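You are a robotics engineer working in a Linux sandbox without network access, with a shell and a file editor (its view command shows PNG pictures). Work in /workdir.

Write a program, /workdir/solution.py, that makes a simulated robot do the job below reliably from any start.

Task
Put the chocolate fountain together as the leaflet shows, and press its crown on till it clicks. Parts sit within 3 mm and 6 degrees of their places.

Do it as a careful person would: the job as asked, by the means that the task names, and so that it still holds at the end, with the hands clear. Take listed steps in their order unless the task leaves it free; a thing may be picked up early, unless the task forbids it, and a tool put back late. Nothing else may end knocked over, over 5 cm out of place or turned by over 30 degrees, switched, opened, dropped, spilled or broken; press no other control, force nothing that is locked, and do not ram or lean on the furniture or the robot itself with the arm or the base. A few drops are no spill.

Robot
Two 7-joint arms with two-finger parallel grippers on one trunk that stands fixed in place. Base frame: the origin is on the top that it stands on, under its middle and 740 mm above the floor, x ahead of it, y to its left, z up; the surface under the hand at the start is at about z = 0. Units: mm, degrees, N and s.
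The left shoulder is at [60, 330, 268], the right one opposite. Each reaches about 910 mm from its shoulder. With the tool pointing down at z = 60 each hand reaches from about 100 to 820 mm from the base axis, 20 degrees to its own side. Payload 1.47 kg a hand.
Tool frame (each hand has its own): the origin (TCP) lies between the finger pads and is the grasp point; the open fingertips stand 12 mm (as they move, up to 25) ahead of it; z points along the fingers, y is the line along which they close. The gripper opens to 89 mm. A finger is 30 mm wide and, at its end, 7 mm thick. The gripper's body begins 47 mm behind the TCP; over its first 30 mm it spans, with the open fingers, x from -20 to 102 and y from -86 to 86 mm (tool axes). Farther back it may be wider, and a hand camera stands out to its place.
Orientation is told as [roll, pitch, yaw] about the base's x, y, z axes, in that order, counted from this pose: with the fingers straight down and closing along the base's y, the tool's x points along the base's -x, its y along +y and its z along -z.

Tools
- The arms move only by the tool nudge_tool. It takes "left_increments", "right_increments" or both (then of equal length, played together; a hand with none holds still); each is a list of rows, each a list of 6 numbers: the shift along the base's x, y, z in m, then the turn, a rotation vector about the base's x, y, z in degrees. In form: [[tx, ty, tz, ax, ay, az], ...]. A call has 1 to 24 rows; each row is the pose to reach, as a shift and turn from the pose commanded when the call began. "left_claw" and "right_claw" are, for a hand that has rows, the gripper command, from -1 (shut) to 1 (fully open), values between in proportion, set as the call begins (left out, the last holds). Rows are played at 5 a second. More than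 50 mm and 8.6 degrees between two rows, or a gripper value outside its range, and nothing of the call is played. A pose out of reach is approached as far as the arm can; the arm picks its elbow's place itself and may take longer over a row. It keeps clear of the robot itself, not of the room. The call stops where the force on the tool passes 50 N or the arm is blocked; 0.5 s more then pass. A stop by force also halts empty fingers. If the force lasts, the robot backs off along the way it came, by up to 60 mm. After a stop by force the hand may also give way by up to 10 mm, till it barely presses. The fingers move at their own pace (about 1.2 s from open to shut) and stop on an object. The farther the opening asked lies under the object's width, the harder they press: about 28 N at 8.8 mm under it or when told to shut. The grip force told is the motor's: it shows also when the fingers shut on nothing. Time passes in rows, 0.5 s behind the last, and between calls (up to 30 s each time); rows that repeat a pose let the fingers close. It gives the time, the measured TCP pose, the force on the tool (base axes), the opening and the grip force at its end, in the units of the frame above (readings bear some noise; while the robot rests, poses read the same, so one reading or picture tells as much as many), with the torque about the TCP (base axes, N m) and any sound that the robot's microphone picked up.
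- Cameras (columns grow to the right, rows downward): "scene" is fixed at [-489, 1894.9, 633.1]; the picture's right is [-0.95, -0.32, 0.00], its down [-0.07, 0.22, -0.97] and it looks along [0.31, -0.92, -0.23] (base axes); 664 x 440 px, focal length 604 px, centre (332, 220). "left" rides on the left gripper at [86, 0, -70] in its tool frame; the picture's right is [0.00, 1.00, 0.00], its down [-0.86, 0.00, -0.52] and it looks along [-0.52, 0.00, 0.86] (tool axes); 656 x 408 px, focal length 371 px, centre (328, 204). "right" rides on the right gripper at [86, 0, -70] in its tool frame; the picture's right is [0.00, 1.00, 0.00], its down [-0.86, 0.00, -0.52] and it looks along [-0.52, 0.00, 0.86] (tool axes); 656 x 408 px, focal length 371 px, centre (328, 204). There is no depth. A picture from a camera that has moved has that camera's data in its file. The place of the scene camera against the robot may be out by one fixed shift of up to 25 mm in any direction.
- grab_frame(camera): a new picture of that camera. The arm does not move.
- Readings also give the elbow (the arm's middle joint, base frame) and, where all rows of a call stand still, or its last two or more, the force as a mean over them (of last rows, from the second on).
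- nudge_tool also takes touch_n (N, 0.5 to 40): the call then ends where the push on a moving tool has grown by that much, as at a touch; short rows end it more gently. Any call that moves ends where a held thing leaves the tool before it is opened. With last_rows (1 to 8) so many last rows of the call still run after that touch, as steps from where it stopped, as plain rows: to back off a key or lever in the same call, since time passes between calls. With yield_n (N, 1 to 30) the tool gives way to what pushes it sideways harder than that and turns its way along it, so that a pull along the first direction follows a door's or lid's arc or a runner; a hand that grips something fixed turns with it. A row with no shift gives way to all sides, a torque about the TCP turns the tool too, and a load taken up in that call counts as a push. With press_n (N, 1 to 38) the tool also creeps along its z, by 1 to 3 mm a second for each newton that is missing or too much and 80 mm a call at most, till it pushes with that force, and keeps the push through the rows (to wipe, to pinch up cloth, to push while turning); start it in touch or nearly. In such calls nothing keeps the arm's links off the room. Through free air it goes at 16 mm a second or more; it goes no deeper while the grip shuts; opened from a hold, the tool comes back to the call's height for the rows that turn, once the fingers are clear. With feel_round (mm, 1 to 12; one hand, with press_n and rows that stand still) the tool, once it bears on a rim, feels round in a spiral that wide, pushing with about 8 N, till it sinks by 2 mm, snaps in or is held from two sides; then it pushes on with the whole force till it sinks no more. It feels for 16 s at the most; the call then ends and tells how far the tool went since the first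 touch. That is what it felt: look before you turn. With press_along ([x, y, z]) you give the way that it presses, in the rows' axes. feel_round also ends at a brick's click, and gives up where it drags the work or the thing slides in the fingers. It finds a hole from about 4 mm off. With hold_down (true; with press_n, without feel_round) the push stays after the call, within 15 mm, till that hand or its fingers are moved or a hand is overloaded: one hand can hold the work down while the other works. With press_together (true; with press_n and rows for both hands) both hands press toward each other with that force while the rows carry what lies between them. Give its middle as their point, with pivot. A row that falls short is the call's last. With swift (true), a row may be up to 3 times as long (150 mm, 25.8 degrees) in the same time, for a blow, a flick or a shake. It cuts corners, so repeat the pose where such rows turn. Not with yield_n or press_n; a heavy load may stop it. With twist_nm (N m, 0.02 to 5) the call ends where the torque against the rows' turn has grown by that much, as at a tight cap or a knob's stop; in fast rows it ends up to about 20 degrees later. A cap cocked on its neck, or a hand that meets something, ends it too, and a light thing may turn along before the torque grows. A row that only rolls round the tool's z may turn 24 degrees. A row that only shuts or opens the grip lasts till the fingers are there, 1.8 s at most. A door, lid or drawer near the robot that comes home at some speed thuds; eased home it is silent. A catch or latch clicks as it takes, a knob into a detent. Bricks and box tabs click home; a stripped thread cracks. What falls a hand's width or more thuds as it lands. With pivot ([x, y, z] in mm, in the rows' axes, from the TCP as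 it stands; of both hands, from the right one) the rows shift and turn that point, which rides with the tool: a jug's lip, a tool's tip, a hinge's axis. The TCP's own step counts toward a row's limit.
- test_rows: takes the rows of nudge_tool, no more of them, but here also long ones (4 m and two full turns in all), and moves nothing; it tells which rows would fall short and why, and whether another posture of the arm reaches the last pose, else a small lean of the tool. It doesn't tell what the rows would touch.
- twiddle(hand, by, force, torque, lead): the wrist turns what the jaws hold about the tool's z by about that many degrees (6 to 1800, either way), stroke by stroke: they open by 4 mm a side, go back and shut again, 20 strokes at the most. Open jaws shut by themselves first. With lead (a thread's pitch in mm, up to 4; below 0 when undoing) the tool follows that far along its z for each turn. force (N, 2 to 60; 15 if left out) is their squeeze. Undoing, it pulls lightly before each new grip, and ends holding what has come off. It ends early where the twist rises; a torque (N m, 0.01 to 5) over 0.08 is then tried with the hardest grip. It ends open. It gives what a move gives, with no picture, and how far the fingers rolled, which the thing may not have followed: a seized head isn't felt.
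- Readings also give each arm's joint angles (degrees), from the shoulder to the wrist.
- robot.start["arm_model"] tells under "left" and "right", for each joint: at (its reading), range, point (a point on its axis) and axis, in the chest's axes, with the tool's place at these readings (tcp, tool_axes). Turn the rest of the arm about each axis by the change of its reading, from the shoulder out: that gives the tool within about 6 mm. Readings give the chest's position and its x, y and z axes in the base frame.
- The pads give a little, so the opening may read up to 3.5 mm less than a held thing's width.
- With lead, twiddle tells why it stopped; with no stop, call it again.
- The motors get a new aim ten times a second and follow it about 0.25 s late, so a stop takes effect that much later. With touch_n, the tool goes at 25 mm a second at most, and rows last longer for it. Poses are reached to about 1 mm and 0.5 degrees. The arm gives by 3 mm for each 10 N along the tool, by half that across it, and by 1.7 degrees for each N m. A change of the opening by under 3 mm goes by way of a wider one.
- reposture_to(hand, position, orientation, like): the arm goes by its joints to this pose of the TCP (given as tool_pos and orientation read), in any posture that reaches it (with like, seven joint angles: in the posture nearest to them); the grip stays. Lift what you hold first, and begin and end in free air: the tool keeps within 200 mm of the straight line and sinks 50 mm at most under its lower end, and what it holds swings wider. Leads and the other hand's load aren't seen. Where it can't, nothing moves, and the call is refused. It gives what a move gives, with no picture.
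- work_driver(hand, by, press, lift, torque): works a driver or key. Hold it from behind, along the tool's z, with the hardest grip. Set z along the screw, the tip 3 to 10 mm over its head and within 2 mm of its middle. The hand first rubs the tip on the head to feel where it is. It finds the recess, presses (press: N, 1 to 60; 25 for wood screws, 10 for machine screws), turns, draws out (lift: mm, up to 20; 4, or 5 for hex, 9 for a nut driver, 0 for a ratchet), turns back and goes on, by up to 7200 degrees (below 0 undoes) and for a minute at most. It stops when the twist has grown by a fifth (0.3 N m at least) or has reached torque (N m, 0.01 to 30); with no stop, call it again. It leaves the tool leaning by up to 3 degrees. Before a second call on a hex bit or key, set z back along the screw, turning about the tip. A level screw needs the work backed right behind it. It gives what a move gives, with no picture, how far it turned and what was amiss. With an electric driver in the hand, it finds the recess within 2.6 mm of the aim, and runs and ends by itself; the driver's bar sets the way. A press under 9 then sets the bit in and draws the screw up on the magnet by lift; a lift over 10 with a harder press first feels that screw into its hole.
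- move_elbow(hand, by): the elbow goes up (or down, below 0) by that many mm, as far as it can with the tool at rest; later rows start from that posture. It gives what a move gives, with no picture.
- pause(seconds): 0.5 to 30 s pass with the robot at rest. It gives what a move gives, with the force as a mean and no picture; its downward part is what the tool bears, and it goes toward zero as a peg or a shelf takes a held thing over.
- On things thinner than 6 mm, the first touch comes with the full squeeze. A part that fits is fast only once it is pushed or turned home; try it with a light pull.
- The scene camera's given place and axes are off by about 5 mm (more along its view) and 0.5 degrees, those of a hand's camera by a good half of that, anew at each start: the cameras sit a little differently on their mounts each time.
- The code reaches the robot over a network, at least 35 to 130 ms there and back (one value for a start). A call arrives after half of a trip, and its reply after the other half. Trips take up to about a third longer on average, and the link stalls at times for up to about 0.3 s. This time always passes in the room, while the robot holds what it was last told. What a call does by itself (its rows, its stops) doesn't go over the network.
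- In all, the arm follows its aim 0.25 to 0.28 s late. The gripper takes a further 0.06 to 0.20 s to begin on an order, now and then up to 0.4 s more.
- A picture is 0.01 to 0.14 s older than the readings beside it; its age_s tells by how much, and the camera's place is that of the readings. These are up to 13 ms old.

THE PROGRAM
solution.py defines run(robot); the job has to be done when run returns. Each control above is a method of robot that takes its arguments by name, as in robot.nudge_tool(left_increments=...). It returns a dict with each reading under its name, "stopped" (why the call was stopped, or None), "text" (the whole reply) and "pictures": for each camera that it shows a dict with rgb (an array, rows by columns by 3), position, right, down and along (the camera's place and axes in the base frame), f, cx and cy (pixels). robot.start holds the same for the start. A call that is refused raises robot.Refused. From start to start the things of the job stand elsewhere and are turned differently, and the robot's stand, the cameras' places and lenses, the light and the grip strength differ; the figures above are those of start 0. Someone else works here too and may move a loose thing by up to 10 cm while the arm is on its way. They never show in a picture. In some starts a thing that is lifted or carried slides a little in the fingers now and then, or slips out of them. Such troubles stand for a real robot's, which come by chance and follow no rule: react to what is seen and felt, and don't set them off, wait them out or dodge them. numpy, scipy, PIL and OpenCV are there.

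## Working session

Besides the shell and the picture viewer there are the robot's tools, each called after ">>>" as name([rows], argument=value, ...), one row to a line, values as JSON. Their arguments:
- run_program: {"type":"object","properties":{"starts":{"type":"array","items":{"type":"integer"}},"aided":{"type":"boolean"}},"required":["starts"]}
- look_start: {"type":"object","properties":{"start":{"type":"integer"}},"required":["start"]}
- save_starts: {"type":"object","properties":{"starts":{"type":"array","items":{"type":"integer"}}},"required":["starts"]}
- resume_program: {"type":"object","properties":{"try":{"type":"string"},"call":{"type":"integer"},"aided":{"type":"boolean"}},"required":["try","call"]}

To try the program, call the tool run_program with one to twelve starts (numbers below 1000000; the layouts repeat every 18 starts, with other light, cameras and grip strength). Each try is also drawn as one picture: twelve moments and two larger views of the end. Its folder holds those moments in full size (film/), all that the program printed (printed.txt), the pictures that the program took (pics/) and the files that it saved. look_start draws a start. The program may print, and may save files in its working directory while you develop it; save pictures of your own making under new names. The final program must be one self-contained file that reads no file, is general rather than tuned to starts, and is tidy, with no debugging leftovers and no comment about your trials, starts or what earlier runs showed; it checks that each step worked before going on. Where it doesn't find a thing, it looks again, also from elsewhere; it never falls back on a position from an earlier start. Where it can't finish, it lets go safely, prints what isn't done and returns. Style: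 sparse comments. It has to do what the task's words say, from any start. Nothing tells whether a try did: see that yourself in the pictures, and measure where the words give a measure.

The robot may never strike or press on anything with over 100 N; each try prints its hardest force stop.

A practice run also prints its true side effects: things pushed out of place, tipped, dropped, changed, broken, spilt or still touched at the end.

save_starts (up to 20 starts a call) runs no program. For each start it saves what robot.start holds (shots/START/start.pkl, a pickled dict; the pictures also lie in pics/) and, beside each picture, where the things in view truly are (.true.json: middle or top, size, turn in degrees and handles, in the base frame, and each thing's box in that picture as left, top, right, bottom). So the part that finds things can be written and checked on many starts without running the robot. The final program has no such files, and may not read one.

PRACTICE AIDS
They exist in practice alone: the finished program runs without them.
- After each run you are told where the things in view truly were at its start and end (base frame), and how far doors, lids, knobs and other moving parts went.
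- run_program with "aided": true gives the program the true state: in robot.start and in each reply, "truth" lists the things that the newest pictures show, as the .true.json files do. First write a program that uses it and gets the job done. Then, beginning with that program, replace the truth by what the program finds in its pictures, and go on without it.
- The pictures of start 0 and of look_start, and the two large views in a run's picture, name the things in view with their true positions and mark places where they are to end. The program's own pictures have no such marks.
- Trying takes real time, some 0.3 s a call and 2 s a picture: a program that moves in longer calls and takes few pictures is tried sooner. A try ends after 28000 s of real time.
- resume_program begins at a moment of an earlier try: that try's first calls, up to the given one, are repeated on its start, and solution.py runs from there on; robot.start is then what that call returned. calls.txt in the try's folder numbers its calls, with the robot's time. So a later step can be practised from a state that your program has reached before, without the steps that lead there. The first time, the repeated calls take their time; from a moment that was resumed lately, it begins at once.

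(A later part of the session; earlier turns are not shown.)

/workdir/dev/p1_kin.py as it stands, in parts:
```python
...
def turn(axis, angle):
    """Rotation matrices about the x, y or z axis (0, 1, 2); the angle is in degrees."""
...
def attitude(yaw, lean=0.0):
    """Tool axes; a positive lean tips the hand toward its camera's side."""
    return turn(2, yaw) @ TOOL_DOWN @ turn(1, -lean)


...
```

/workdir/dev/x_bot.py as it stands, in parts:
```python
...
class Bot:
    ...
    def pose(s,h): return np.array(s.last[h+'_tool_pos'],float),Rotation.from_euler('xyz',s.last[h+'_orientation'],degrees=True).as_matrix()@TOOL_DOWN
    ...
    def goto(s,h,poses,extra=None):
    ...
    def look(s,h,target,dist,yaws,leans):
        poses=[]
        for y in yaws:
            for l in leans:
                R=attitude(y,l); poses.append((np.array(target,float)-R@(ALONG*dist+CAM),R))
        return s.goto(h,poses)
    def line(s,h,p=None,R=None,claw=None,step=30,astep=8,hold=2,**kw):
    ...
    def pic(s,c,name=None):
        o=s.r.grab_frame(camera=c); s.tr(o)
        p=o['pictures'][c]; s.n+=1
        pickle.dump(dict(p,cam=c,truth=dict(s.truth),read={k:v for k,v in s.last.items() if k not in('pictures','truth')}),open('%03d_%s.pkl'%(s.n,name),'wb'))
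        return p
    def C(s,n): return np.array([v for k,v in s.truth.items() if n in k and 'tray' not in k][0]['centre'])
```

```bash
cd /workdir; cat tab.py; python tab.py; cat dev/mont.py; ls pics runs/006_start10 | head -100; tail -60 solution.py
```

```text
import json,pickle,numpy as np
from PIL import Image
for s in range(18):
    t=json.load(open(f'shots/{s}/pics/000_scene.true.json'))
    d=pickle.load(open(f'shots/{s}/start.pkl','rb'))
    print('---',s,'L',d['left_tool_pos'],'R',d['right_tool_pos'],'scene',d['pictures']['scene']['position'],d['pictures']['scene']['f'],d['pictures']['scene']['rgb'].shape, d['pictures']['left']['f'],d['pictures']['left']['rgb'].shape, d['arm_model']['left']['point'][0], d['chest position'])
    for th in t['things']:
        print('   ',th['name'],th['centre'],th.get('size'),th.get('yaw'),th.get('tilt'),th.get('foot_top_z',th.get('top_z')))
ims=[Image.fromarray(pickle.load(open(f'shots/{s}/start.pkl','rb'))['pictures']['scene']['rgb']) for s in range(18)]
for k in range(2):
    M=Image.new('RGB',(664*3,440*3))
    for i in range(9): M.paste(ims[k*9+i],((i%3)*664,(i//3)*440))
    M.save(f'pics/m{k}.png')
--- 0 L [462.7, -0.3, 289.9] R [549.9, -330.5, 289.9] scene [-489.  1894.9  633.1] 604.4 (440, 664, 3) 370.8 (408, 656, 3) [60.0, 330.0, 0.0] [0.2, 0.0, 267.9]
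    fountain base [275.0, -73.0, 45.0] [144.0, 144.0, 90.0] -136.0 0 [0.0, 90.0]
    fountain basin [385.0, 190.0, 23.0] [172.0, 172.0, 37.0] 90.0 0 [4.0, 41.0]
    auger [253.0, 110.0, 81.0] [24.0, 24.0, 146.0] 90.0 0 [8.0, 154.0]
    fountain column [168.0, 302.0, 73.0] [52.0, 52.0, 146.0] -125.0 0 [0.0, 146.0]
    large tier [403.0, -320.0, 23.0] [128.0, 128.0, 38.0] 90.0 0 [4.0, 42.0]
    medium tier [277.0, -417.0, 23.0] [104.0, 104.0, 38.0] 90.0 0 [4.0, 42.0]
    small tier [76.0, -130.0, 19.0] [82.0, 82.0, 38.0] 7.0 0 [0.0, 38.0]
    fountain crown [248.0, -533.0, 14.0] [54.0, 54.0, 28.0] 54.0 0 [0.0, 28.0]
    fountain leaflet [610.0, -97.0, 133.0] [420.0, 193.0, 265.0] -88.0 0 [0.0, 265.0]
    orange t-shirt [618.0, -503.0, 36.0] None None None 126.0
    tier tray [345.0, -365.0, 6.0] [260.0, 280.0, 12.0] -90.0 0 [0.0, 12.0]
    basin tray [345.0, 185.0, 12.0] [260.0, 280.0, 23.0] -90.0 0 [0.0, 23.0]
    green t-shirt [612.0, 317.0, 32.0] None None None 112.0
--- 1 L [405.2, 224.1, 305.5] R [375.6, -111.0, 366.9] scene [ -10.9  233.6 1121.5] 573.7 (440, 664, 3) 370.8 (408, 656, 3) [60.0, 330.0, 0.0] [0.0, 0.3, 267.9]
    fountain base [311.0, 64.0, 45.0] [144.0, 144.0, 90.0] 15.0 0 [0.0, 90.0]
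    fountain basin [355.0, 315.0, 23.0] [172.0, 172.0, 37.0] 88.0 0 [4.0, 41.0]
    auger [221.0, 240.0, 81.0] [24.0, 24.0, 146.0] 88.0 0 [8.0, 154.0]
    fountain column [232.0, 498.0, 73.0] [52.0, 52.0, 146.0] -15.0 0 [0.0, 146.0]
    large tier [403.0, -170.0, 23.0] [128.0, 128.0, 38.0] 90.0 0 [4.0, 42.0]
    medium tier [277.0, -267.0, 23.0] [104.0, 104.0, 38.0] 90.0 0 [4.0, 42.0]
    small tier [265.0, -145.0, 23.0] [82.0, 82.0, 38.0] 90.0 0 [4.0, 42.0]
    fountain crown [409.0, -405.0, 14.0] [54.0, 54.0, 28.0] 65.0 0 [0.0, 28.0]
    fountain leaflet [603.0, 85.0, 133.0] [420.0, 193.0, 265.0] -92.0 0 [0.0, 265.0]
    basin tray [315.0, 312.0, 12.0] [260.0, 280.0, 23.0] -92.0 0 [0.0, 23.0]
    tier tray [345.0, -215.0, 6.0] [260.0, 280.0, 12.0] -90.0 0 [0.0, 12.0]
    green t-shirt [612.0, 467.0, 32.0] None None None 112.0
--- 2 L [386.9, 59.7, 316.6] R [447.5, -219.9, 344.5] scene [ -10.9 -176.2 1032.4] 604.4 (440, 664, 3) 370.8 (408, 656, 3) [60.0, 330.0, 0.0] [-0.0, 0.1, 268.0]
    fountain base [237.0, 11.0, 45.0] [144.0, 144.0, 90.0] 8.0 0 [0.0, 90.0]
    fountain basin [354.0, 283.0, 23.0] [172.0, 172.0, 37.0] 100.0 0 [4.0, 41.0]
    auger [237.0, 182.0, 81.0] [24.0, 24.0, 146.0] 100.0 0 [8.0, 154.0]
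    fountain column [178.0, 408.0, 73.0] [52.0, 52.0, 146.0] 45.0 0 [0.0, 146.0]
    large tier [403.0, -220.0, 23.0] [128.0, 128.0, 38.0] 90.0 0 [4.0, 42.0]
    medium tier [277.0, -317.0, 23.0] [104.0, 104.0, 38.0] 90.0 0 [4.0, 42.0]
    small tier [265.0, -195.0, 23.0] [82.0, 82.0, 38.0] 90.0 0 [4.0, 42.0]
    fountain crown [379.0, -345.0, 18.0] [54.0, 54.0, 28.0] 49.0 0 [4.0, 32.0]
    fountain leaflet [611.0, 40.0, 133.0] [420.0, 193.0, 265.0] -88.0 0 [0.0, 265.0]
    tier tray [345.0, -265.0, 6.0] [260.0, 280.0, 12.0] -90.0 0 [0.0, 12.0]
    basin tray [316.0, 271.0, 12.0] [260.0, 280.0, 23.0] -80.0 0 [0.0, 23.0]
    orange t-shirt [618.0, -403.0, 36.0] None None None 126.0
--- 3 L [372.8, 120.2, 330.1] R [336.4, -200.6, 363.9] scene [-116.6   57.9 1077.6] 604.4 (440, 664, 3) 370.8 (408, 656, 3) [60.0, 330.0, 0.0] [0.0, -0.1, 267.9]
    fountain base [340.0, 16.0, 45.0] [144.0, 144.0, 90.0] 21.0 0 [0.0, 90.0]
    fountain basin [375.0, 272.0, 23.0] [172.0, 172.0, 37.0] -85.0 0 [4.0, 41.0]
    auger [253.0, 210.0, 81.0] [24.0, 24.0, 146.0] 90.0 0 [8.0, 154.0]
    large tier [403.0, -220.0, 23.0] [128.0, 128.0, 38.0] 90.0 0 [4.0, 42.0]
    medium tier [277.0, -317.0, 23.0] [104.0, 104.0, 38.0] 90.0 0 [4.0, 42.0]
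    small tier [265.0, -195.0, 23.0] [82.0, 82.0, 38.0] 90.0 0 [4.0, 42.0]
    fountain crown [336.0, -461.0, 14.0] [54.0, 54.0, 28.0] -164.0 0 [0.0, 28.0]
    tier tray [345.0, -265.0, 6.0] [260.0, 280.0, 12.0] -90.0 0 [0.0, 12.0]
    basin tray [345.0, 285.0, 12.0] [260.0, 280.0, 23.0] -90.0 0 [0.0, 23.0]
    fountain leaflet [603.0, -55.0, 133.0] [420.0, 193.0, 265.0] -89.0 0 [0.0, 265.0]
--- 4 L [526.2, 89.9, 362.3] R [350.0, -302.7, 367.2] scene [  -2.9 -266.  1057.3] 447.2 (440, 664, 3) 370.8 (408, 656, 3) [60.0, 330.0, 0.0] [-0.0, -0.1, 268.1]
    fountain base [250.0, -50.0, 45.0] [144.0, 144.0, 90.0] -36.0 0 [0.0, 90.0]
    fountain basin [358.0, 292.0, 23.0] [172.0, 172.0, 37.0] -71.0 1 [3.0, 43.0]
    auger [253.0, 160.0, 81.0] [24.0, 24.0, 146.0] 90.0 0 [8.0, 154.0]
    fountain column [116.0, 233.0, 73.0] [52.0, 52.0, 146.0] 68.0 0 [0.0, 146.0]
    large tier [418.0, -272.0, 23.0] [128.0, 128.0, 38.0] -87.0 0 [4.0, 42.0]
    medium tier [277.0, -367.0, 23.0] [104.0, 104.0, 38.0] 90.0 0 [4.0, 42.0]
    small tier [45.0, -124.0, 19.0] [82.0, 82.0, 38.0] -133.0 0 [0.0, 38.0]
    fountain crown [276.0, -213.0, 18.0] [54.0, 54.0, 28.0] -16.0 0 [4.0, 32.0]
    fountain leaflet [609.0, -10.0, 133.0] [420.0, 193.0, 265.0] -94.0 0 [0.0, 265.0]
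    tier tray [345.0, -315.0, 6.0] [260.0, 280.0, 12.0] -90.0 0 [0.0, 12.0]
    basin tray [345.0, 235.0, 12.0] [260.0, 280.0, 23.0] -90.0 0 [0.0, 23.0]
    green t-shirt [611.0, 367.0, 32.0] None None None 112.0
--- 5 L [318.4, -36.1, 370.8] R [394.9, -412.5, 297.6] scene [ -44.7   46.1 1030. ] 540.0 (440, 664, 3) 370.8 (408, 656, 3) [60.0, 330.0, 0.0] [-0.1, 0.0, 268.0]
    fountain base [264.0, -106.0, 45.0] [144.0, 144.0, 90.0] 61.0 0 [0.0, 90.0]
    fountain basin [364.0, 181.0, 23.0] [172.0, 172.0, 37.0] 88.0 0 [4.0, 41.0]
    auger [230.0, 104.0, 81.0] [24.0, 24.0, 146.0] 88.0 0 [8.0, 154.0]
    fountain column [216.0, 193.0, 77.0] [52.0, 52.0, 146.0] 161.0 0 [4.0, 150.0]
    large tier [403.0, -320.0, 23.0] [128.0, 128.0, 38.0] 90.0 0 [4.0, 42.0]
    medium tier [277.0, -417.0, 23.0] [104.0, 104.0, 38.0] 90.0 0 [4.0, 42.0]
    small tier [265.0, -295.0, 23.0] [82.0, 82.0, 38.0] 90.0 0 [4.0, 42.0]
    fountain crown [345.0, -572.0, 14.0] [54.0, 54.0, 28.0] 164.0 0 [0.0, 28.0]
    tier tray [345.0, -365.0, 6.0] [260.0, 280.0, 12.0] -90.0 0 [0.0, 12.0]
    orange t-shirt [618.0, -503.0, 36.0] None None None 126.0
    fountain leaflet [609.0, -89.0, 133.0] [420.0, 193.0, 265.0] -87.0 0 [0.0, 265.0]
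    basin tray [324.0, 177.0, 12.0] [260.0, 280.0, 23.0] -92.0 0 [0.0, 23.0]
--- 6 L [318.1, 39.3, 370.9] R [389.0, -251.1, 345.7] scene [  67.7 -241.2 1076.7] 578.3 (440, 664, 3) 370.8 (408, 656, 3) [60.0, 330.0, 0.0] [-0.1, -0.0, 267.9]
    fountain base [359.0, -32.0, 45.0] [144.0, 144.0, 90.0] 28.0 0 [0.0, 90.0]
    fountain basin [369.0, 200.0, 23.0] [172.0, 172.0, 37.0] -85.0 0 [4.0, 41.0]
    auger [231.0, 153.0, 81.0] [24.0, 24.0, 146.0] 93.0 0 [8.0, 154.0]
    fountain column [206.0, 301.0, 77.0] [52.0, 52.0, 146.0] 70.0 0 [4.0, 150.0]
    large tier [403.0, -270.0, 23.0] [128.0, 128.0, 38.0] 90.0 0 [4.0, 42.0]
    medium tier [277.0, -367.0, 23.0] [104.0, 104.0, 38.0] 90.0 0 [4.0, 42.0]
    small tier [136.0, -112.0, 19.0] [82.0, 82.0, 38.0] -95.0 0 [0.0, 38.0]
    fountain crown [425.0, -393.0, 18.0] [54.0, 54.0, 28.0] 90.0 0 [4.0, 32.0]
    tier tray [345.0, -315.0, 6.0] [260.0, 280.0, 12.0] -90.0 0 [0.0, 12.0]
    fountain leaflet [600.0, -18.0, 133.0] [420.0, 193.0, 265.0] -89.0 0 [0.0, 265.0]
    basin tray [320.0, 232.0, 12.0] [260.0, 280.0, 23.0] -87.0 0 [0.0, 23.0]
    orange t-shirt [618.0, -453.0, 36.0] None None None 126.0
--- 7 L [461.5, -34.6, 241.1] R [367.9, -424.0, 322.0] scene [  74.   -92.3 1083.5] 498.5 (440, 664, 3) 370.8 (408, 656, 3) [60.0, 330.0, 0.0] [-0.1, 0.1, 267.9]
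    fountain base [145.0, -170.0, 45.0] [144.0, 144.0, 90.0] 58.0 0 [0.0, 90.0]
    fountain basin [356.0, 92.0, 23.0] [172.0, 172.0, 37.0] 87.0 0 [4.0, 41.0]
    auger [220.0, 18.0, 81.0] [24.0, 24.0, 146.0] 87.0 0 [8.0, 154.0]
    fountain column [219.0, 117.0, 77.0] [52.0, 52.0, 146.0] -79.0 0 [4.0, 150.0]
    large tier [379.0, -169.0, 19.0] [128.0, 128.0, 38.0] 48.0 0 [0.0, 38.0]
    medium tier [275.0, -509.0, 23.0] [104.0, 104.0, 38.0] 90.0 0 [4.0, 42.0]
    small tier [262.0, -388.0, 23.0] [82.0, 82.0, 38.0] 90.0 0 [4.0, 42.0]
    fountain crown [385.0, -559.0, 18.0] [54.0, 54.0, 28.0] 33.0 0 [4.0, 32.0]
    fountain leaflet [600.0, -151.0, 133.0] [420.0, 193.0, 265.0] -91.0 0 [0.0, 265.0]
    basin tray [315.0, 88.0, 12.0] [260.0, 280.0, 23.0] -93.0 0 [0.0, 23.0]
    tier tray [343.0, -457.0, 6.0] [260.0, 280.0, 12.0] -90.0 0 [0.0, 12.0]
    green t-shirt [612.0, 217.0, 32.0] None None None 112.0
    orange t-shirt [618.0, -603.0, 36.0] None None None 126.0
--- 8 L [344.0, 309.5, 335.7] R [388.5, -52.5, 340.8] scene [-160.3 -269.3  886.5] 499.1 (440, 664, 3) 370.8 (408, 656, 3) [60.0, 330.0, 0.0] [0.2, 0.1, 268.0]
    fountain base [349.0, 80.0, 45.0] [144.0, 144.0, 90.0] -16.0 0 [0.0, 90.0]
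    fountain basin [371.0, 405.0, 23.0] [172.0, 172.0, 37.0] 92.0 0 [4.0, 41.0]
    auger [241.0, 321.0, 81.0] [24.0, 24.0, 146.0] 92.0 0 [8.0, 154.0]
    fountain column [311.0, 224.0, 73.0] [52.0, 52.0, 146.0] 117.0 0 [0.0, 146.0]
    large tier [403.0, -120.0, 23.0] [128.0, 128.0, 38.0] 90.0 0 [4.0, 42.0]
    medium tier [277.0, -217.0, 23.0] [104.0, 104.0, 38.0] 90.0 0 [4.0, 42.0]
    small tier [102.0, 63.0, 19.0] [82.0, 82.0, 38.0] -93.0 0 [0.0, 38.0]
    fountain crown [63.0, -143.0, 14.0] [54.0, 54.0, 28.0] -65.0 0 [0.0, 28.0]
    basin tray [331.0, 398.0, 12.0] [260.0, 280.0, 23.0] -88.0 0 [0.0, 23.0]
    tier tray [345.0, -165.0, 6.0] [260.0, 280.0, 12.0] -90.0 0 [0.0, 12.0]
    fountain leaflet [613.0, 99.0, 133.0] [420.0, 193.0, 265.0] -92.0 0 [0.0, 265.0]
--- 9 L [382.6, 260.2, 301.2] R [387.4, -57.7, 308.9] scene [ -79.7   87.2 1111.1] 604.4 (440, 664, 3) 370.8 (408, 656, 3) [60.0, 330.0, 0.0] [-0.0, 0.0, 268.2]
    fountain base [193.0, 138.0, 45.0] [144.0, 144.0, 90.0] 170.0 0 [0.0, 90.0]
    fountain basin [365.0, 465.0, 23.0] [172.0, 172.0, 37.0] -172.0 0 [4.0, 42.0]
    auger [235.0, 318.0, 81.0] [24.0, 24.0, 146.0] 96.0 0 [8.0, 154.0]
    fountain column [422.0, 205.0, 73.0] [52.0, 52.0, 146.0] 59.0 0 [0.0, 146.0]
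    large tier [377.0, 60.0, 19.0] [128.0, 128.0, 38.0] -159.0 0 [0.0, 38.0]
    medium tier [277.0, -217.0, 23.0] [104.0, 104.0, 38.0] 90.0 0 [4.0, 42.0]
    small tier [366.0, -343.0, 19.0] [82.0, 82.0, 38.0] 45.0 0 [0.0, 38.0]
    fountain crown [164.0, -29.0, 14.0] [54.0, 54.0, 28.0] -91.0 0 [0.0, 28.0]
    fountain leaflet [610.0, 160.0, 133.0] [420.0, 193.0, 265.0] -87.0 0 [0.0, 265.0]
    tier tray [345.0, -165.0, 6.0] [260.0, 280.0, 12.0] -90.0 0 [0.0, 12.0]
    basin tray [318.0, 403.0, 12.0] [260.0, 280.0, 23.0] -84.0 0 [0.0, 23.0]
    orange t-shirt [618.0, -303.0, 36.0] None None None 126.0
    green t-shirt [612.0, 517.0, 32.0] None None None 112.0
--- 10 L [399.5, 234.2, 363.7] R [358.4, -157.6, 347.7] scene [-114.2   43.1 1098.4] 604.4 (440, 664, 3) 370.8 (408, 656, 3) [60.0, 330.0, 0.0] [-0.0, 0.0, 267.9]
    fountain base [258.0, 43.0, 45.0] [144.0, 144.0, 90.0] -79.0 0 [0.0, 90.0]
    fountain basin [356.0, 349.0, 23.0] [172.0, 172.0, 37.0] 88.0 0 [4.0, 41.0]
    auger [221.0, 275.0, 81.0] [24.0, 24.0, 146.0] 88.0 0 [8.0, 154.0]
    fountain column [265.0, 172.0, 73.0] [52.0, 52.0, 146.0] -89.0 0 [0.0, 146.0]
    large tier [366.0, -166.0, 23.0] [128.0, 128.0, 38.0] 90.0 0 [4.0, 42.0]
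    medium tier [224.0, -264.0, 23.0] [104.0, 104.0, 38.0] 66.0 0 [4.0, 42.0]
    small tier [218.0, -128.0, 23.0] [82.0, 82.0, 38.0] -166.0 0 [4.0, 42.0]
    fountain crown [475.0, -414.0, 14.0] [54.0, 54.0, 28.0] 44.0 0 [0.0, 28.0]
    tier tray [308.0, -211.0, 6.0] [260.0, 280.0, 12.0] -90.0 0 [0.0, 12.0]
    basin tray [316.0, 346.0, 12.0] [260.0, 280.0, 23.0] -92.0 0 [0.0, 23.0]
    fountain leaflet [597.0, 38.0, 133.0] [420.0, 193.0, 265.0] -86.0 0 [0.0, 265.0]
--- 11 L [389.2, 43.8, 319.3] R [473.2, -291.4, 266.3] scene [-136.8 -418.6  860.1] 585.6 (440, 664, 3) 370.8 (408, 656, 3) [60.0, 330.0, 0.0] [0.3, 0.0, 268.0]
    fountain base [170.0, -5.0, 45.0] [144.0, 144.0, 90.0] 139.0 0 [0.0, 90.0]
    fountain basin [321.0, 276.0, 23.0] [172.0, 172.0, 37.0] 95.0 0 [4.0, 41.0]
    auger [196.0, 186.0, 81.0] [24.0, 24.0, 146.0] 95.0 0 [8.0, 154.0]
    fountain column [204.0, 447.0, 73.0] [52.0, 52.0, 146.0] 7.0 0 [0.0, 146.0]
    large tier [353.0, -220.0, 23.0] [128.0, 128.0, 38.0] 90.0 0 [4.0, 42.0]
    medium tier [227.0, -317.0, 23.0] [104.0, 104.0, 38.0] 90.0 0 [4.0, 42.0]
    small tier [215.0, -195.0, 23.0] [82.0, 82.0, 38.0] 90.0 0 [4.0, 42.0]
    fountain crown [92.0, -189.0, 14.0] [54.0, 54.0, 28.0] -75.0 0 [0.0, 28.0]
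    orange t-shirt [568.0, -403.0, 36.0] None None None 126.0
    fountain leaflet [560.0, 27.0, 133.0] [420.0, 193.0, 265.0] -90.0 0 [0.0, 265.0]
    tier tray [295.0, -265.0, 6.0] [260.0, 280.0, 12.0] -90.0 0 [0.0, 12.0]
    basin tray [282.0, 268.0, 12.0] [260.0, 280.0, 23.0] -85.0 0 [0.0, 23.0]
--- 12 L [451.7, 433.7, 362.5] R [386.0, -67.2, 331.3] scene [ -31.1  -71.9 1033.3] 417.5 (440, 664, 3) 370.8 (408, 656, 3) [60.0, 330.0, 0.0] [-0.1, 0.0, 268.1]
    fountain base [178.0, 132.0, 45.0] [144.0, 144.0, 90.0] 70.0 0 [0.0, 90.0]
    fountain basin [317.0, 360.0, 23.0] [172.0, 172.0, 37.0] -89.0 0 [4.0, 41.0]
    auger [196.0, 298.0, 81.0] [24.0, 24.0, 146.0] 93.0 0 [8.0, 154.0]
    fountain column [173.0, 394.0, 77.0] [52.0, 52.0, 146.0] -59.0 0 [4.0, 150.0]
    large tier [353.0, -120.0, 23.0] [128.0, 128.0, 38.0] 90.0 0 [4.0, 42.0]
    medium tier [227.0, -217.0, 23.0] [104.0, 104.0, 38.0] 90.0 0 [4.0, 42.0]
    small tier [215.0, -95.0, 23.0] [82.0, 82.0, 38.0] 90.0 0 [4.0, 42.0]
    fountain crown [333.0, 97.0, 14.0] [54.0, 54.0, 28.0] 2.0 0 [0.0, 28.0]
    fountain leaflet [561.0, 103.0, 133.0] [420.0, 193.0, 265.0] -92.0 0 [0.0, 265.0]
    tier tray [295.0, -165.0, 6.0] [260.0, 280.0, 12.0] -90.0 0 [0.0, 12.0]
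    green t-shirt [562.0, 517.0, 32.0] None None None 112.0
    basin tray [285.0, 377.0, 12.0] [260.0, 280.0, 23.0] -87.0 0 [0.0, 23.0]
    orange t-shirt [568.0, -303.0, 36.0] None None None 126.0
--- 13 L [442.5, 135.6, 286.1] R [433.9, -330.0, 286.2] scene [  48.1  -28.9 1126.3] 444.3 (440, 664, 3) 370.8 (408, 656, 3) [60.0, 330.0, 0.0] [0.2, 0.0, 268.2]
    fountain base [145.0, 22.0, 45.0] [144.0, 144.0, 90.0] 4.0 0 [0.0, 90.0]
    fountain basin [385.0, 290.0, 23.0] [172.0, 172.0, 37.0] 90.0 0 [4.0, 41.0]
    auger [253.0, 210.0, 81.0] [24.0, 24.0, 146.0] 90.0 0 [8.0, 154.0]
    fountain column [165.0, 288.0, 73.0] [52.0, 52.0, 146.0] -1.0 0 [0.0, 146.0]
    large tier [403.0, -220.0, 23.0] [128.0, 128.0, 38.0] 90.0 0 [4.0, 42.0]
    medium tier [316.0, 37.0, 19.0] [104.0, 104.0, 38.0] -175.0 0 [0.0, 38.0]
    small tier [101.0, -203.0, 19.0] [82.0, 82.0, 38.0] -81.0 0 [0.0, 38.0]
    fountain crown [451.0, -348.0, 18.0] [54.0, 54.0, 28.0] 57.0 0 [4.0, 32.0]
    fountain leaflet [611.0, 6.0, 133.0] [420.0, 193.0, 265.0] -92.0 0 [0.0, 265.0]
    tier tray [345.0, -265.0, 6.0] [260.0, 280.0, 12.0] -90.0 0 [0.0, 12.0]
    orange t-shirt [618.0, -403.0, 36.0] None None None 126.0
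    basin tray [345.0, 285.0, 12.0] [260.0, 280.0, 23.0] -90.0 0 [0.0, 23.0]
    green t-shirt [612.0, 417.0, 32.0] None None None 112.0
--- 14 L [435.7, 156.2, 286.5] R [344.0, -187.0, 370.3] scene [-130.3   24.1 1092.9] 604.4 (440, 664, 3) 370.8 (408, 656, 3) [60.0, 330.0, 0.0] [-0.1, 0.0, 268.0]
    fountain base [346.0, -26.0, 45.0] [144.0, 144.0, 90.0] -113.0 0 [0.0, 90.0]
    fountain basin [385.0, 240.0, 23.0] [172.0, 172.0, 37.0] 90.0 0 [4.0, 41.0]
    auger [253.0, 160.0, 81.0] [24.0, 24.0, 146.0] 90.0 0 [8.0, 154.0]
    fountain column [164.0, 247.0, 73.0] [52.0, 52.0, 146.0] -178.0 0 [0.0, 146.0]
    large tier [403.0, -270.0, 23.0] [128.0, 128.0, 38.0] 90.0 0 [4.0, 42.0]
    medium tier [277.0, -367.0, 23.0] [104.0, 104.0, 38.0] 90.0 0 [4.0, 42.0]
    small tier [139.0, -65.0, 19.0] [82.0, 82.0, 38.0] 41.0 0 [0.0, 38.0]
    fountain crown [455.0, -485.0, 14.0] [54.0, 54.0, 28.0] -96.0 0 [0.0, 28.0]
    fountain leaflet [599.0, 18.0, 133.0] [420.0, 193.0, 265.0] -89.0 0 [0.0, 265.0]
    basin tray [345.0, 235.0, 12.0] [260.0, 280.0, 23.0] -90.0 0 [0.0, 23.0]
    green t-shirt [611.0, 367.0, 32.0] None None None 112.0
    tier tray [345.0, -315.0, 6.0] [260.0, 280.0, 12.0] -90.0 0 [0.0, 12.0]
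--- 15 L [356.6, 294.9, 332.3] R [390.6, -28.6, 320.1] scene [  28.1  110.9 1033.9] 474.0 (440, 664, 3) 370.8 (408, 656, 3) [60.0, 330.0, 0.0] [-0.1, 0.1, 268.2]
    fountain base [403.0, 120.0, 45.0] [144.0, 144.0, 90.0] 173.0 0 [0.0, 90.0]
    fountain basin [350.0, 402.0, 23.0] [172.0, 172.0, 37.0] 87.0 0 [4.0, 41.0]
    auger [215.0, 329.0, 81.0] [24.0, 24.0, 146.0] 87.0 0 [8.0, 154.0]
    fountain column [200.0, 403.0, 77.0] [52.0, 52.0, 146.0] 173.0 0 [4.0, 150.0]
    large tier [403.0, -120.0, 23.0] [128.0, 128.0, 38.0] 90.0 0 [4.0, 42.0]
    medium tier [277.0, -217.0, 23.0] [104.0, 104.0, 38.0] 90.0 0 [4.0, 42.0]
    small tier [128.0, 37.0, 19.0] [82.0, 82.0, 38.0] 95.0 0 [0.0, 38.0]
    fountain crown [95.0, -165.0, 14.0] [54.0, 54.0, 28.0] -119.0 0 [0.0, 28.0]
    fountain leaflet [615.0, 101.0, 133.0] [420.0, 193.0, 265.0] -90.0 0 [0.0, 265.0]
    tier tray [345.0, -165.0, 6.0] [260.0, 280.0, 12.0] -90.0 0 [0.0, 12.0]
    basin tray [310.0, 399.0, 12.0] [260.0, 280.0, 23.0] -93.0 0 [0.0, 23.0]
--- 16 L [366.0, 139.1, 347.1] R [418.1, -198.2, 265.3] scene [  13.8   12.  1090.7] 604.4 (440, 664, 3) 370.8 (408, 656, 3) [60.0, 330.0, 0.0] [0.1, -0.1, 267.9]
    fountain base [265.0, 37.0, 45.0] [144.0, 144.0, 90.0] 98.0 0 [0.0, 90.0]
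    fountain basin [355.0, 289.0, 23.0] [172.0, 172.0, 37.0] 95.0 0 [4.0, 41.0]
    auger [231.0, 197.0, 81.0] [24.0, 24.0, 146.0] 95.0 0 [8.0, 154.0]
    fountain column [402.0, -15.0, 73.0] [52.0, 52.0, 146.0] 71.0 0 [0.0, 146.0]
    large tier [403.0, -220.0, 23.0] [128.0, 128.0, 38.0] 90.0 0 [4.0, 42.0]
    medium tier [277.0, -317.0, 23.0] [104.0, 104.0, 38.0] 90.0 0 [4.0, 42.0]
    small tier [265.0, -195.0, 23.0] [82.0, 82.0, 38.0] 90.0 0 [4.0, 42.0]
    fountain crown [427.0, -425.0, 14.0] [54.0, 54.0, 28.0] 177.0 0 [0.0, 28.0]
    tier tray [345.0, -265.0, 6.0] [260.0, 280.0, 12.0] -90.0 0 [0.0, 12.0]
    fountain leaflet [595.0, 10.0, 133.0] [420.0, 193.0, 265.0] -90.0 0 [0.0, 265.0]
    orange t-shirt [618.0, -403.0, 36.0] None None None 126.0
    basin tray [316.0, 280.0, 12.0] [260.0, 280.0, 23.0] -85.0 0 [0.0, 23.0]
--- 17 L [462.4, 13.3, 311.9] R [487.0, -441.4, 279.5] scene [ -25.4 -122.1 1073.8] 571.1 (440, 664, 3) 370.8 (408, 656, 3) [60.0, 330.0, 0.0] [0.1, -0.0, 267.9]
    fountain base [334.0, -55.0, 45.0] [144.0, 144.0, 90.0] 51.0 0 [0.0, 90.0]
    fountain basin [380.0, 219.0, 23.0] [172.0, 172.0, 37.0] 90.0 0 [4.0, 41.0]
    auger [249.0, 138.0, 81.0] [24.0, 24.0, 146.0] 90.0 0 [8.0, 154.0]
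    fountain column [290.0, 393.0, 73.0] [52.0, 52.0, 146.0] 94.0 0 [0.0, 146.0]
    large tier [403.0, -270.0, 23.0] [128.0, 128.0, 38.0] 90.0 0 [4.0, 42.0]
    medium tier [277.0, -367.0, 23.0] [104.0, 104.0, 38.0] 90.0 0 [4.0, 42.0]
    small tier [265.0, -245.0, 23.0] [82.0, 82.0, 38.0] 90.0 0 [4.0, 42.0]
    fountain crown [339.0, -472.0, 14.0] [54.0, 54.0, 28.0] 86.0 0 [0.0, 28.0]
    orange t-shirt [618.0, -453.0, 36.0] None None None 126.0
    fountain leaflet [613.0, -53.0, 133.0] [420.0, 193.0, 265.0] -91.0 0 [0.0, 265.0]
    tier tray [345.0, -315.0, 6.0] [260.0, 280.0, 12.0] -90.0 0 [0.0, 12.0]
    basin tray [340.0, 214.0, 12.0] [260.0, 280.0, 23.0] -90.0 0 [0.0, 23.0]
import sys,pickle,numpy as np,cv2
# mont.py out cols scale rot files...
out,cols,sc,rot=sys.argv[1],int(sys.argv[2]),float(sys.argv[3]),int(sys.argv[4])
ims=[]
for f in sys.argv[5:]:
    im=pickle.load(open(f,'rb'))['rgb'][...,::-1] if f.endswith('pkl') else cv2.imread(f)
    if rot: im=im[::-1,::-1]
    im=cv2.resize(np.ascontiguousarray(im),None,fx=sc,fy=sc,interpolation=cv2.INTER_CUBIC if sc>1 else cv2.INTER_AREA)
    cv2.putText(im,f.split('/')[-1][:24],(4,14),0,0.5,(0,255,255),1)
    ims.append(im)
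h=max(i.shape[0] for i in ims);w=max(i.shape[1] for i in ims)
rows=(len(ims)+cols-1)//cols
M=np.zeros((rows*h,cols*w,3),np.uint8)
for k,i in enumerate(ims): M[k//cols*h:k//cols*h+i.shape[0],k%cols*w:k%cols*w+i.shape[1]]=i
cv2.imwrite(out,M)
pics:
a.png
b.png
m0.png
m1.png

runs/006_start10:
001_grip.pkl
002_grip.pkl
003_grip.pkl
004_fing.pkl
005_grip.pkl
006_fing.pkl
007_grip.pkl
008_fing.pkl
009_large.pkl
010_large.pkl
011_large.pkl
012_large.pkl
013_large.pkl
014_medium.pkl
015_medium.pkl
016_medium.pkl
017_medium.pkl
018_medium.pkl
019_small.pkl
020_small.pkl
021_small.pkl
022_small.pkl
023_small.pkl
024_crown.pkl
025_crown.pkl
026_crown.pkl
027_base.pkl
028_base.pkl
029_base.pkl
030_base.pkl
031_base.pkl
032_basin.pkl
033_basin.pkl
034_basin.pkl
035_basin.pkl
036_basin.pkl
037_auger.pkl
038_auger.pkl
039_auger.pkl
040_auger.pkl
041_auger.pkl
042_column.pkl
043_column.pkl
044_column.pkl
045_column.pkl
046_column.pkl
047_base.pkl
048_base.pkl
049_base.pkl
050_base.pkl
051_base.pkl
calls.txt
film
film.png
pics
printed.txt
solution.py
        if not len(Q): print('no ik'); return False
        c=sp.cost(Q)+np.abs(Q-s.q(h)).max(1)/100
        for i in np.argsort(c)[:4]:
            if not np.isfinite(c[i]): break
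            way=sp.route(s.q(h),Q[i],s.rng)
            if way is None: print('no route'); continue
            try:
                for q in way:
                    p,R=s.arm[h].tool(q); t1=s.last['time'];dq=np.abs(q-s.q(h)).max()
                    o=s.upd(s.r.reposture_to(hand=h,position=p[0].tolist(),orientation=Rotation.from_matrix(R[0]@TOOL_DOWN).as_euler('xyz',degrees=True).tolist(),like=q.tolist()))
                    s.aim[h]=(p[0],R[0])
                    print('repost',h,p[0].round(1),'err',(s.pose(h)[0]-p[0]).round(1),'q',q.round(0),'dq',np.abs(s.q(h)-q).max().round(1),'moved',dq.round(0),'dt',round(o['time']-t1,1),'gaps',sp.gaps(q)[0].round(0),o['stopped'])
                return True
            except s.r.Refused as e: print('refused',e,q.round(0),sp.gaps(q)[0].round(0))
        print('goto failed'); return False
    def look(s,h,target,dist,yaws,leans):
        poses=[]
        for y in yaws:
            for l in leans:
                R=attitude(y,l); poses.append((np.array(target,float)-R@(ALONG*dist+CAM),R))
        return s.goto(h,poses)
    def line(s,h,p=None,R=None,claw=None,step=30,astep=8,hold=2,**kw):
        p0,Ra=s.aim[h]
        p=p0 if p is None else np.array(p,float); R=Ra if R is None else R
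        d=p-p0; rv=to_vector(R@Ra.T)
        n=max(1,int(np.ceil(max(np.linalg.norm(d)/step,np.linalg.norm(rv)/astep))))
        rows=[list(d*k/n/1000)+list(rv*k/n) for k in range(1,n+1)]
        rows+=[rows[-1]]*hold
        a={h+'_increments':[[float(v) for v in r] for r in rows]}
        if claw is not None: a[h+'_claw']=claw
        o=s.upd(s.r.nudge_tool(**a,**kw))
        s.aim[h]=s.pose(h) if o['stopped'] or kw.get('press_n') else (p,R)
        print('line',h,np.round(p,1),'->',o[h+'_tool_pos'],o[h+'_orientation'],'F',o[h+'_ft_force'],'T',o[h+'_wrist_torque'],'gap',o[h+'_finger_gap'],o[h+'_grasp_force'],'stop',o['stopped'],'t',o['time'],'|',' | '.join(o['text'].split('chest axes')[1].split('\n')[1:]))
        return o
    def pic(s,c,name=None):
        o=s.r.grab_frame(camera=c); s.tr(o)
        p=o['pictures'][c]; s.n+=1
        pickle.dump(dict(p,cam=c,truth=dict(s.truth),read={k:v for k,v in s.last.items() if k not in('pictures','truth')}),open('%03d_%s.pkl'%(s.n,name),'wb'))
        return p
    def C(s,n): return np.array([v for k,v in s.truth.items() if n in k and 'tray' not in k][0]['centre'])
def run(robot):
    b=Bot(robot)
    al=range(0,360,15)
    b.goto('left',[(np.array([330,480,350.]),attitude(y)) for y in al])
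    b.goto('right',[(np.array([400,-100,250.]),attitude(180))])
    for tgt,yaws,leans in (([400,-100,330],[-90],[55]),):
        b.look('left',tgt,330,yaws,leans); b.pic('left','grip')
        b.line('right',R=attitude(270)); b.pic('left','grip')
        b.line('right',claw=0.1,hold=7); b.pic('left','grip'); b.pic('right','fing')
        b.line('right',claw=-0.5,hold=7); b.pic('left','grip'); b.pic('right','fing')
        b.line('right',claw=-0.8,hold=7); b.pic('left','grip'); b.pic('right','fing')
        b.line('right',claw=1,hold=7)
    b.goto('left',[(np.array([330,480,350.]),attitude(y)) for y in al])
    for n,d in (('large',190),('medium',170),('small',170),('crown',170),('base',210)):
        for yaws,leans in (([90,105,120],[0]),([240,255,270],[0]),(al,[-31]),(al,[25]),(al,[38])):
            if b.look('right',b.C(n)+[0,0,10],d+(40 if leans[0]>20 else 0),yaws,leans): b.pic('right',n)
    b.goto('right',[(np.array([380,-280,350.]),attitude(y)) for y in al])
    for n,d in (('basin',220),('auger',250),('column',250),('base',210)):
        for yaws,leans in (([90,105,120],[0]),([240,255,270],[0]),(al,[-31]),(al,[25]),(al,[38])):
            if b.look('left',b.C(n)+[0,0,10],d+(40 if leans[0]>20 else 0),yaws,leans): b.pic('left',n)
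```

View /workdir/start0/pics/000_scene.png

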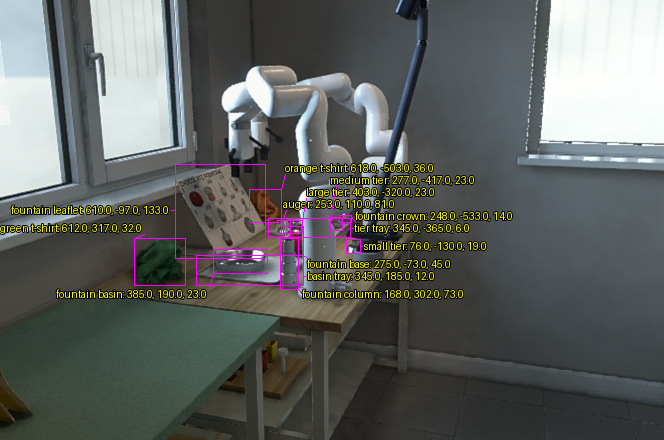

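```bash
cd /workdir; R=runs/006_start10; python dev/mont.py pics/a.png 3 0.95 1 $R/009*.pkl $R/021*.pkl $R/025*.pkl $R/029*.pkl $R/033*.pkl $R/038*.pkl $R/041*.pkl $R/044*.pkl $R/003*.pkl; cat shots/1/pics/000_scene.true.json | head -c 2500
```

```text
{"time_s": 0.0, "things": [{"name": "fountain base", "centre": [311.0, 64.0, 45.0], "size": [144.0, 144.0, 90.0], "yaw": 15.0, "tilt": 0, "foot_top_z": [0.0, 90.0], "box": [301, 158, 373, 231]}, {"name": "fountain basin", "centre": [355.0, 315.0, 23.0], "size": [172.0, 172.0, 37.0], "yaw": 88.0, "tilt": 0, "foot_top_z": [4.0, 41.0], "box": [162, 179, 253, 266]}, {"name": "auger", "centre": [221.0, 240.0, 81.0], "size": [24.0, 24.0, 146.0], "yaw": 88.0, "tilt": 0, "foot_top_z": [8.0, 154.0], "box": [259, 252, 278, 277]}, {"name": "fountain column", "centre": [232.0, 498.0, 73.0], "size": [52.0, 52.0, 146.0], "yaw": -15.0, "tilt": 0, "foot_top_z": [0.0, 146.0], "box": [107, 303, 159, 336]}, {"name": "large tier", "centre": [403.0, -170.0, 23.0], "size": [128.0, 128.0, 38.0], "yaw": 90.0, "tilt": 0, "foot_top_z": [4.0, 42.0], "box": [390, 87, 451, 143]}, {"name": "medium tier", "centre": [277.0, -267.0, 23.0], "size": [104.0, 104.0, 38.0], "yaw": 90.0, "tilt": 0, "foot_top_z": [4.0, 42.0], "box": [464, 125, 515, 172]}, {"name": "small tier", "centre": [265.0, -145.0, 23.0], "size": [82.0, 82.0, 38.0], "yaw": 90.0, "tilt": 0, "foot_top_z": [4.0, 42.0], "box": [419, 157, 460, 195]}, {"name": "fountain crown", "centre": [409.0, -405.0, 14.0], "size": [54.0, 54.0, 28.0], "yaw": 65.0, "tilt": 0, "foot_top_z": [0.0, 28.0], "box": [506, 55, 533, 82]}, {"name": "fountain leaflet", "centre": [603.0, 85.0, 133.0], "size": [420.0, 193.0, 265.0], "yaw": -92.0, "tilt": 0, "foot_top_z": [0.0, 265.0], "box": [127, 0, 380, 155]}, {"name": "basin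 tray", "centre": [315.0, 312.0, 12.0], "size": [260.0, 280.0, 23.0], "yaw": -92.0, "tilt": 0, "foot_top_z": [0.0, 23.0], "box": [137, 160, 306, 333]}, {"name": "tier tray", "centre": [345.0, -215.0, 6.0], "size": [260.0, 280.0, 12.0], "yaw": -90.0, "tilt": 0, "foot_top_z": [0.0, 12.0], "box": [370, 58, 537, 211]}, {"name": "green t-shirt", "centre": [612.0, 467.0, 32.0], "corners": [[520.0, 493.0, 2.0], [608.0, 379.0, 3.0], [701.0, 414.0, 21.0], [609.0, 580.0, 4.0]], "top_z": 112.0, "box": [74, 102, 140, 185]}]}
```

View /workdir/pics/a.png

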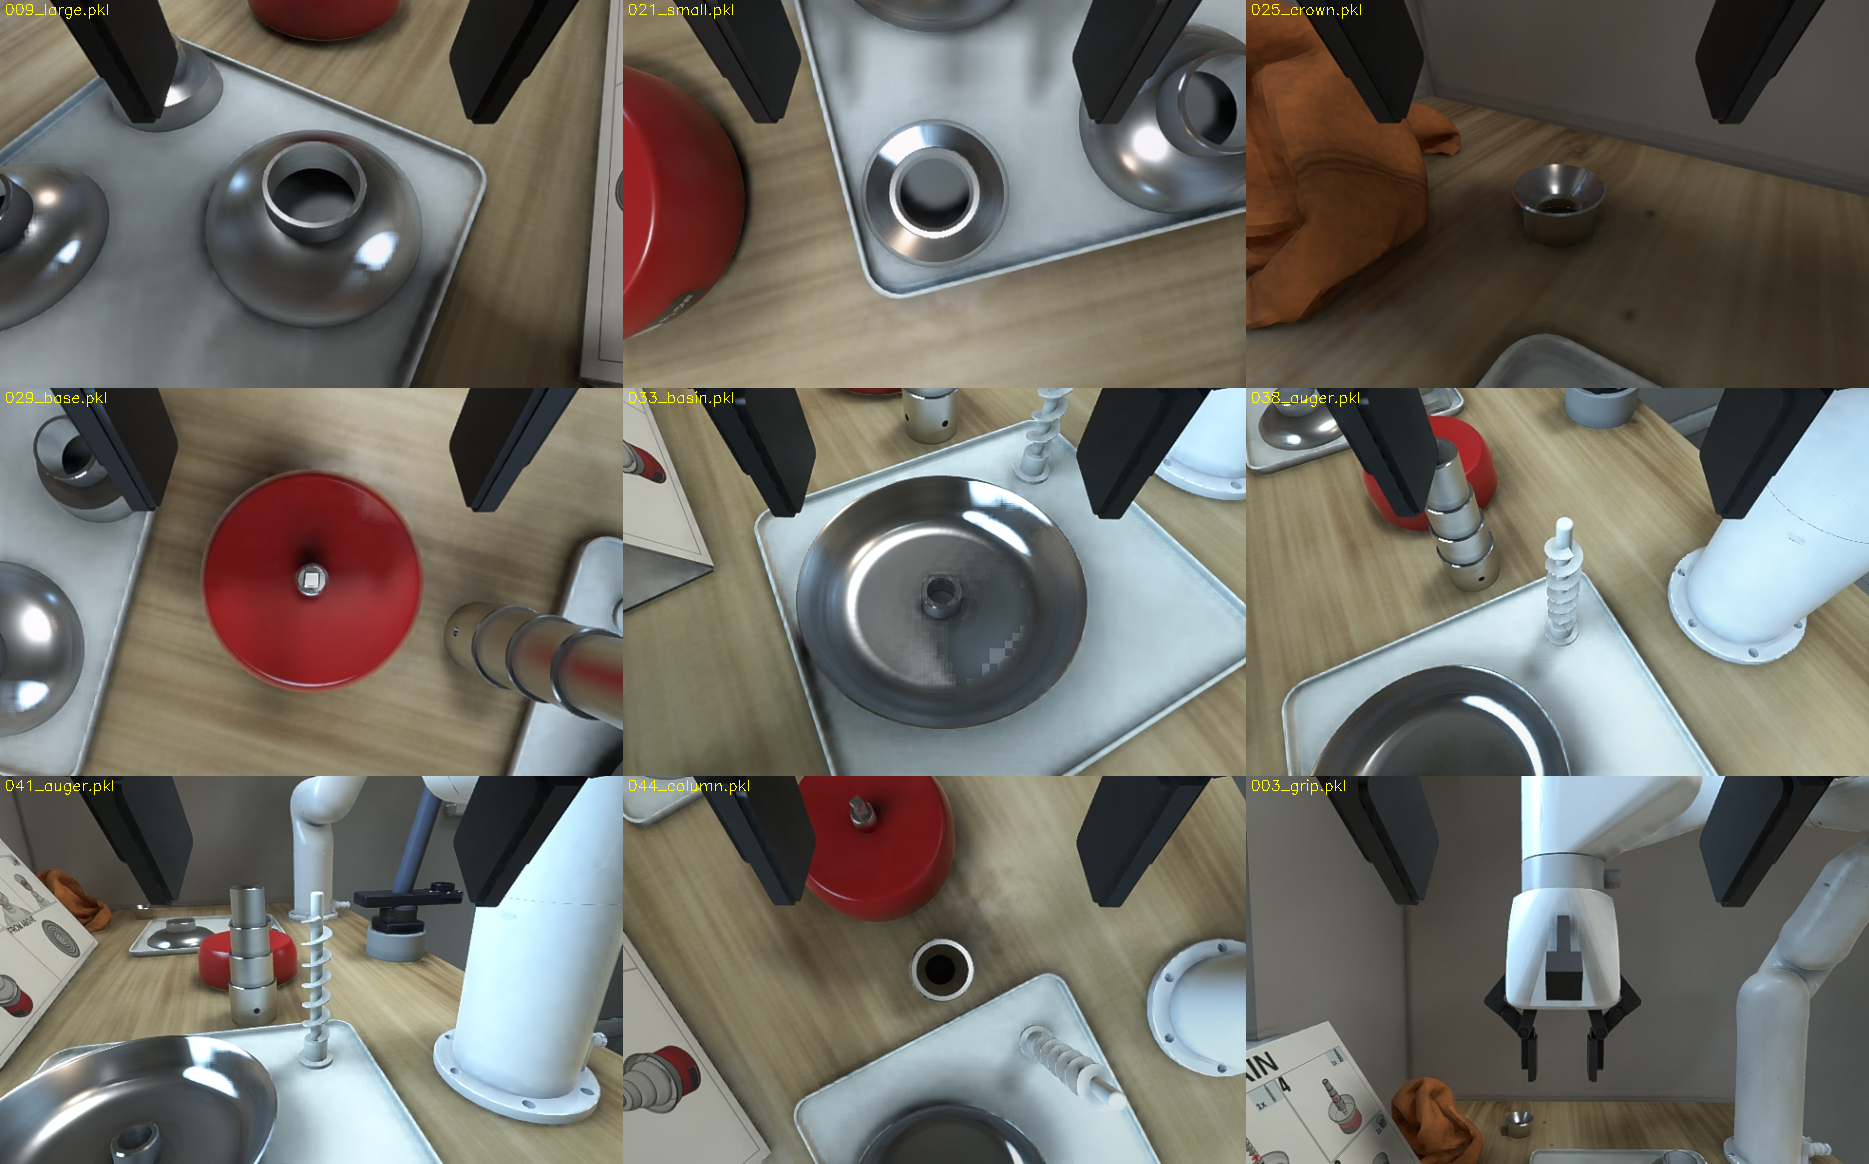

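```bash
cd /workdir; cat > dev/e1.py <<'EOF'

def T(b,n): 
    t=[v for k,v in b.truth.items() if n in k and 'tray' not in k][0]; return t
def show(b,*ns):
    for n in ns:
        t=T(b,n); print('   TRUTH',n,t['centre'],t['yaw'],t['tilt'],t['foot_top_z'])
def run(robot):
    b=Bot(robot)
    al=range(0,360,15)
    b.goto('left',[(np.array([330,330,330.]),attitude(y)) for y in al]); b.pic('left','s')
    b.look('right',b.C('base')+[0,0,30],300,al,[38]); b.pic('right','base'); show(b,'base')
    b.goto('right',[(np.array([330,-300,330.]),attitude(y)) for y in al])
    h='left'
    # basin
    for k in range(2):
        c=b.C('basin'); b.goto(h,[(np.array([c[0],c[1],110.]),attitude(y)) for y in (150,165,180,195)]); b.pic(h,'basin'); show(b,'basin')
    c=b.C('basin'); z=T(b,'basin')['foot_top_z'][0]
    b.line(h,[c[0],c[1],70],claw=0.1,hold=4)
    b.line(h,[c[0],c[1],z+29.5],step=15,hold=3); b.pic(h,'pre'); show(b,'basin')
    b.line(h,claw=-1,hold=6); b.pic(h,'held'); show(b,'basin')
    b.line(h,[c[0],c[1],220],hold=4); b.pic(h,'lift'); show(b,'basin')
    b.skip={'fountain basin'}
    c=b.C('base')
    b.line(h,[c[0],c[1],220]); b.line(h,[c[0],c[1],140],hold=4); b.pic(h,'above'); b.pic('scene','s'); show(b,'base','basin')
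    c=b.C('base'); b.line(h,[c[0],c[1],140],hold=3);b.line(h,[c[0],c[1],125],hold=3)
    b.line(h,[c[0],c[1],78],step=10,touch_n=5); b.pic(h,'touch'); show(b,'base','basin')
    b.line(h,hold=3,press_n=10,feel_round=4); b.pic(h,'felt'); show(b,'base','basin')
    b.line(h,claw=0.1,hold=5); b.line(h,[c[0],c[1],260],claw=0.2); b.pic(h,'done'); show(b,'base','basin')
    b.skip=set()
    # auger
    for k in range(2):
        c=b.C('auger'); b.goto(h,[(np.array([c[0],c[1],215.]),attitude(y)) for y in (150,165,180,195)]); b.pic(h,'auger'); show(b,'auger')
    c=b.C('auger')
    b.line(h,[c[0],c[1],162],step=15,hold=3); b.pic(h,'pre'); show(b,'auger')
    b.line(h,claw=-1,hold=6); b.pic(h,'held'); show(b,'auger')
    b.line(h,[c[0],c[1],200],step=8,hold=4); b.line(h,[c[0],c[1],300],hold=4); b.pic(h,'lift'); show(b,'auger')
    b.skip={'auger'}
    p=b.pose(h)[0]
    if b.look('right',p+[0,0,-150],120,al,[60,70,80,90]): b.pic('right','under')
    b.look('right',[c[0],c[1],20],200,al,[0,15,30]); b.pic('right','peg')
    b.look('right',b.C('base')+[0,0,60],190,al,[30,40,50]); b.pic('right','obs')
    c=b.C('base')
    b.line(h,[c[0],c[1],300]); b.line(h,[c[0],c[1],255],hold=3); b.pic('right','above'); b.pic(h,'above'); show(b,'base','auger')
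    b.line(h,[c[0],c[1],220],step=10,touch_n=3); b.pic('right','touch'); show(b,'base','auger')
    for k in range(4):
        b.line(h,R=turn(2,25)@b.aim[h][1],astep=3,press_n=4); b.pic('right','turn'); show(b,'base','auger')
EOF
cat dev/p1_kin.py dev/p2_plan.py dev/x_bot.py dev/e1.py > solution.py
```

```text
(no output)
```

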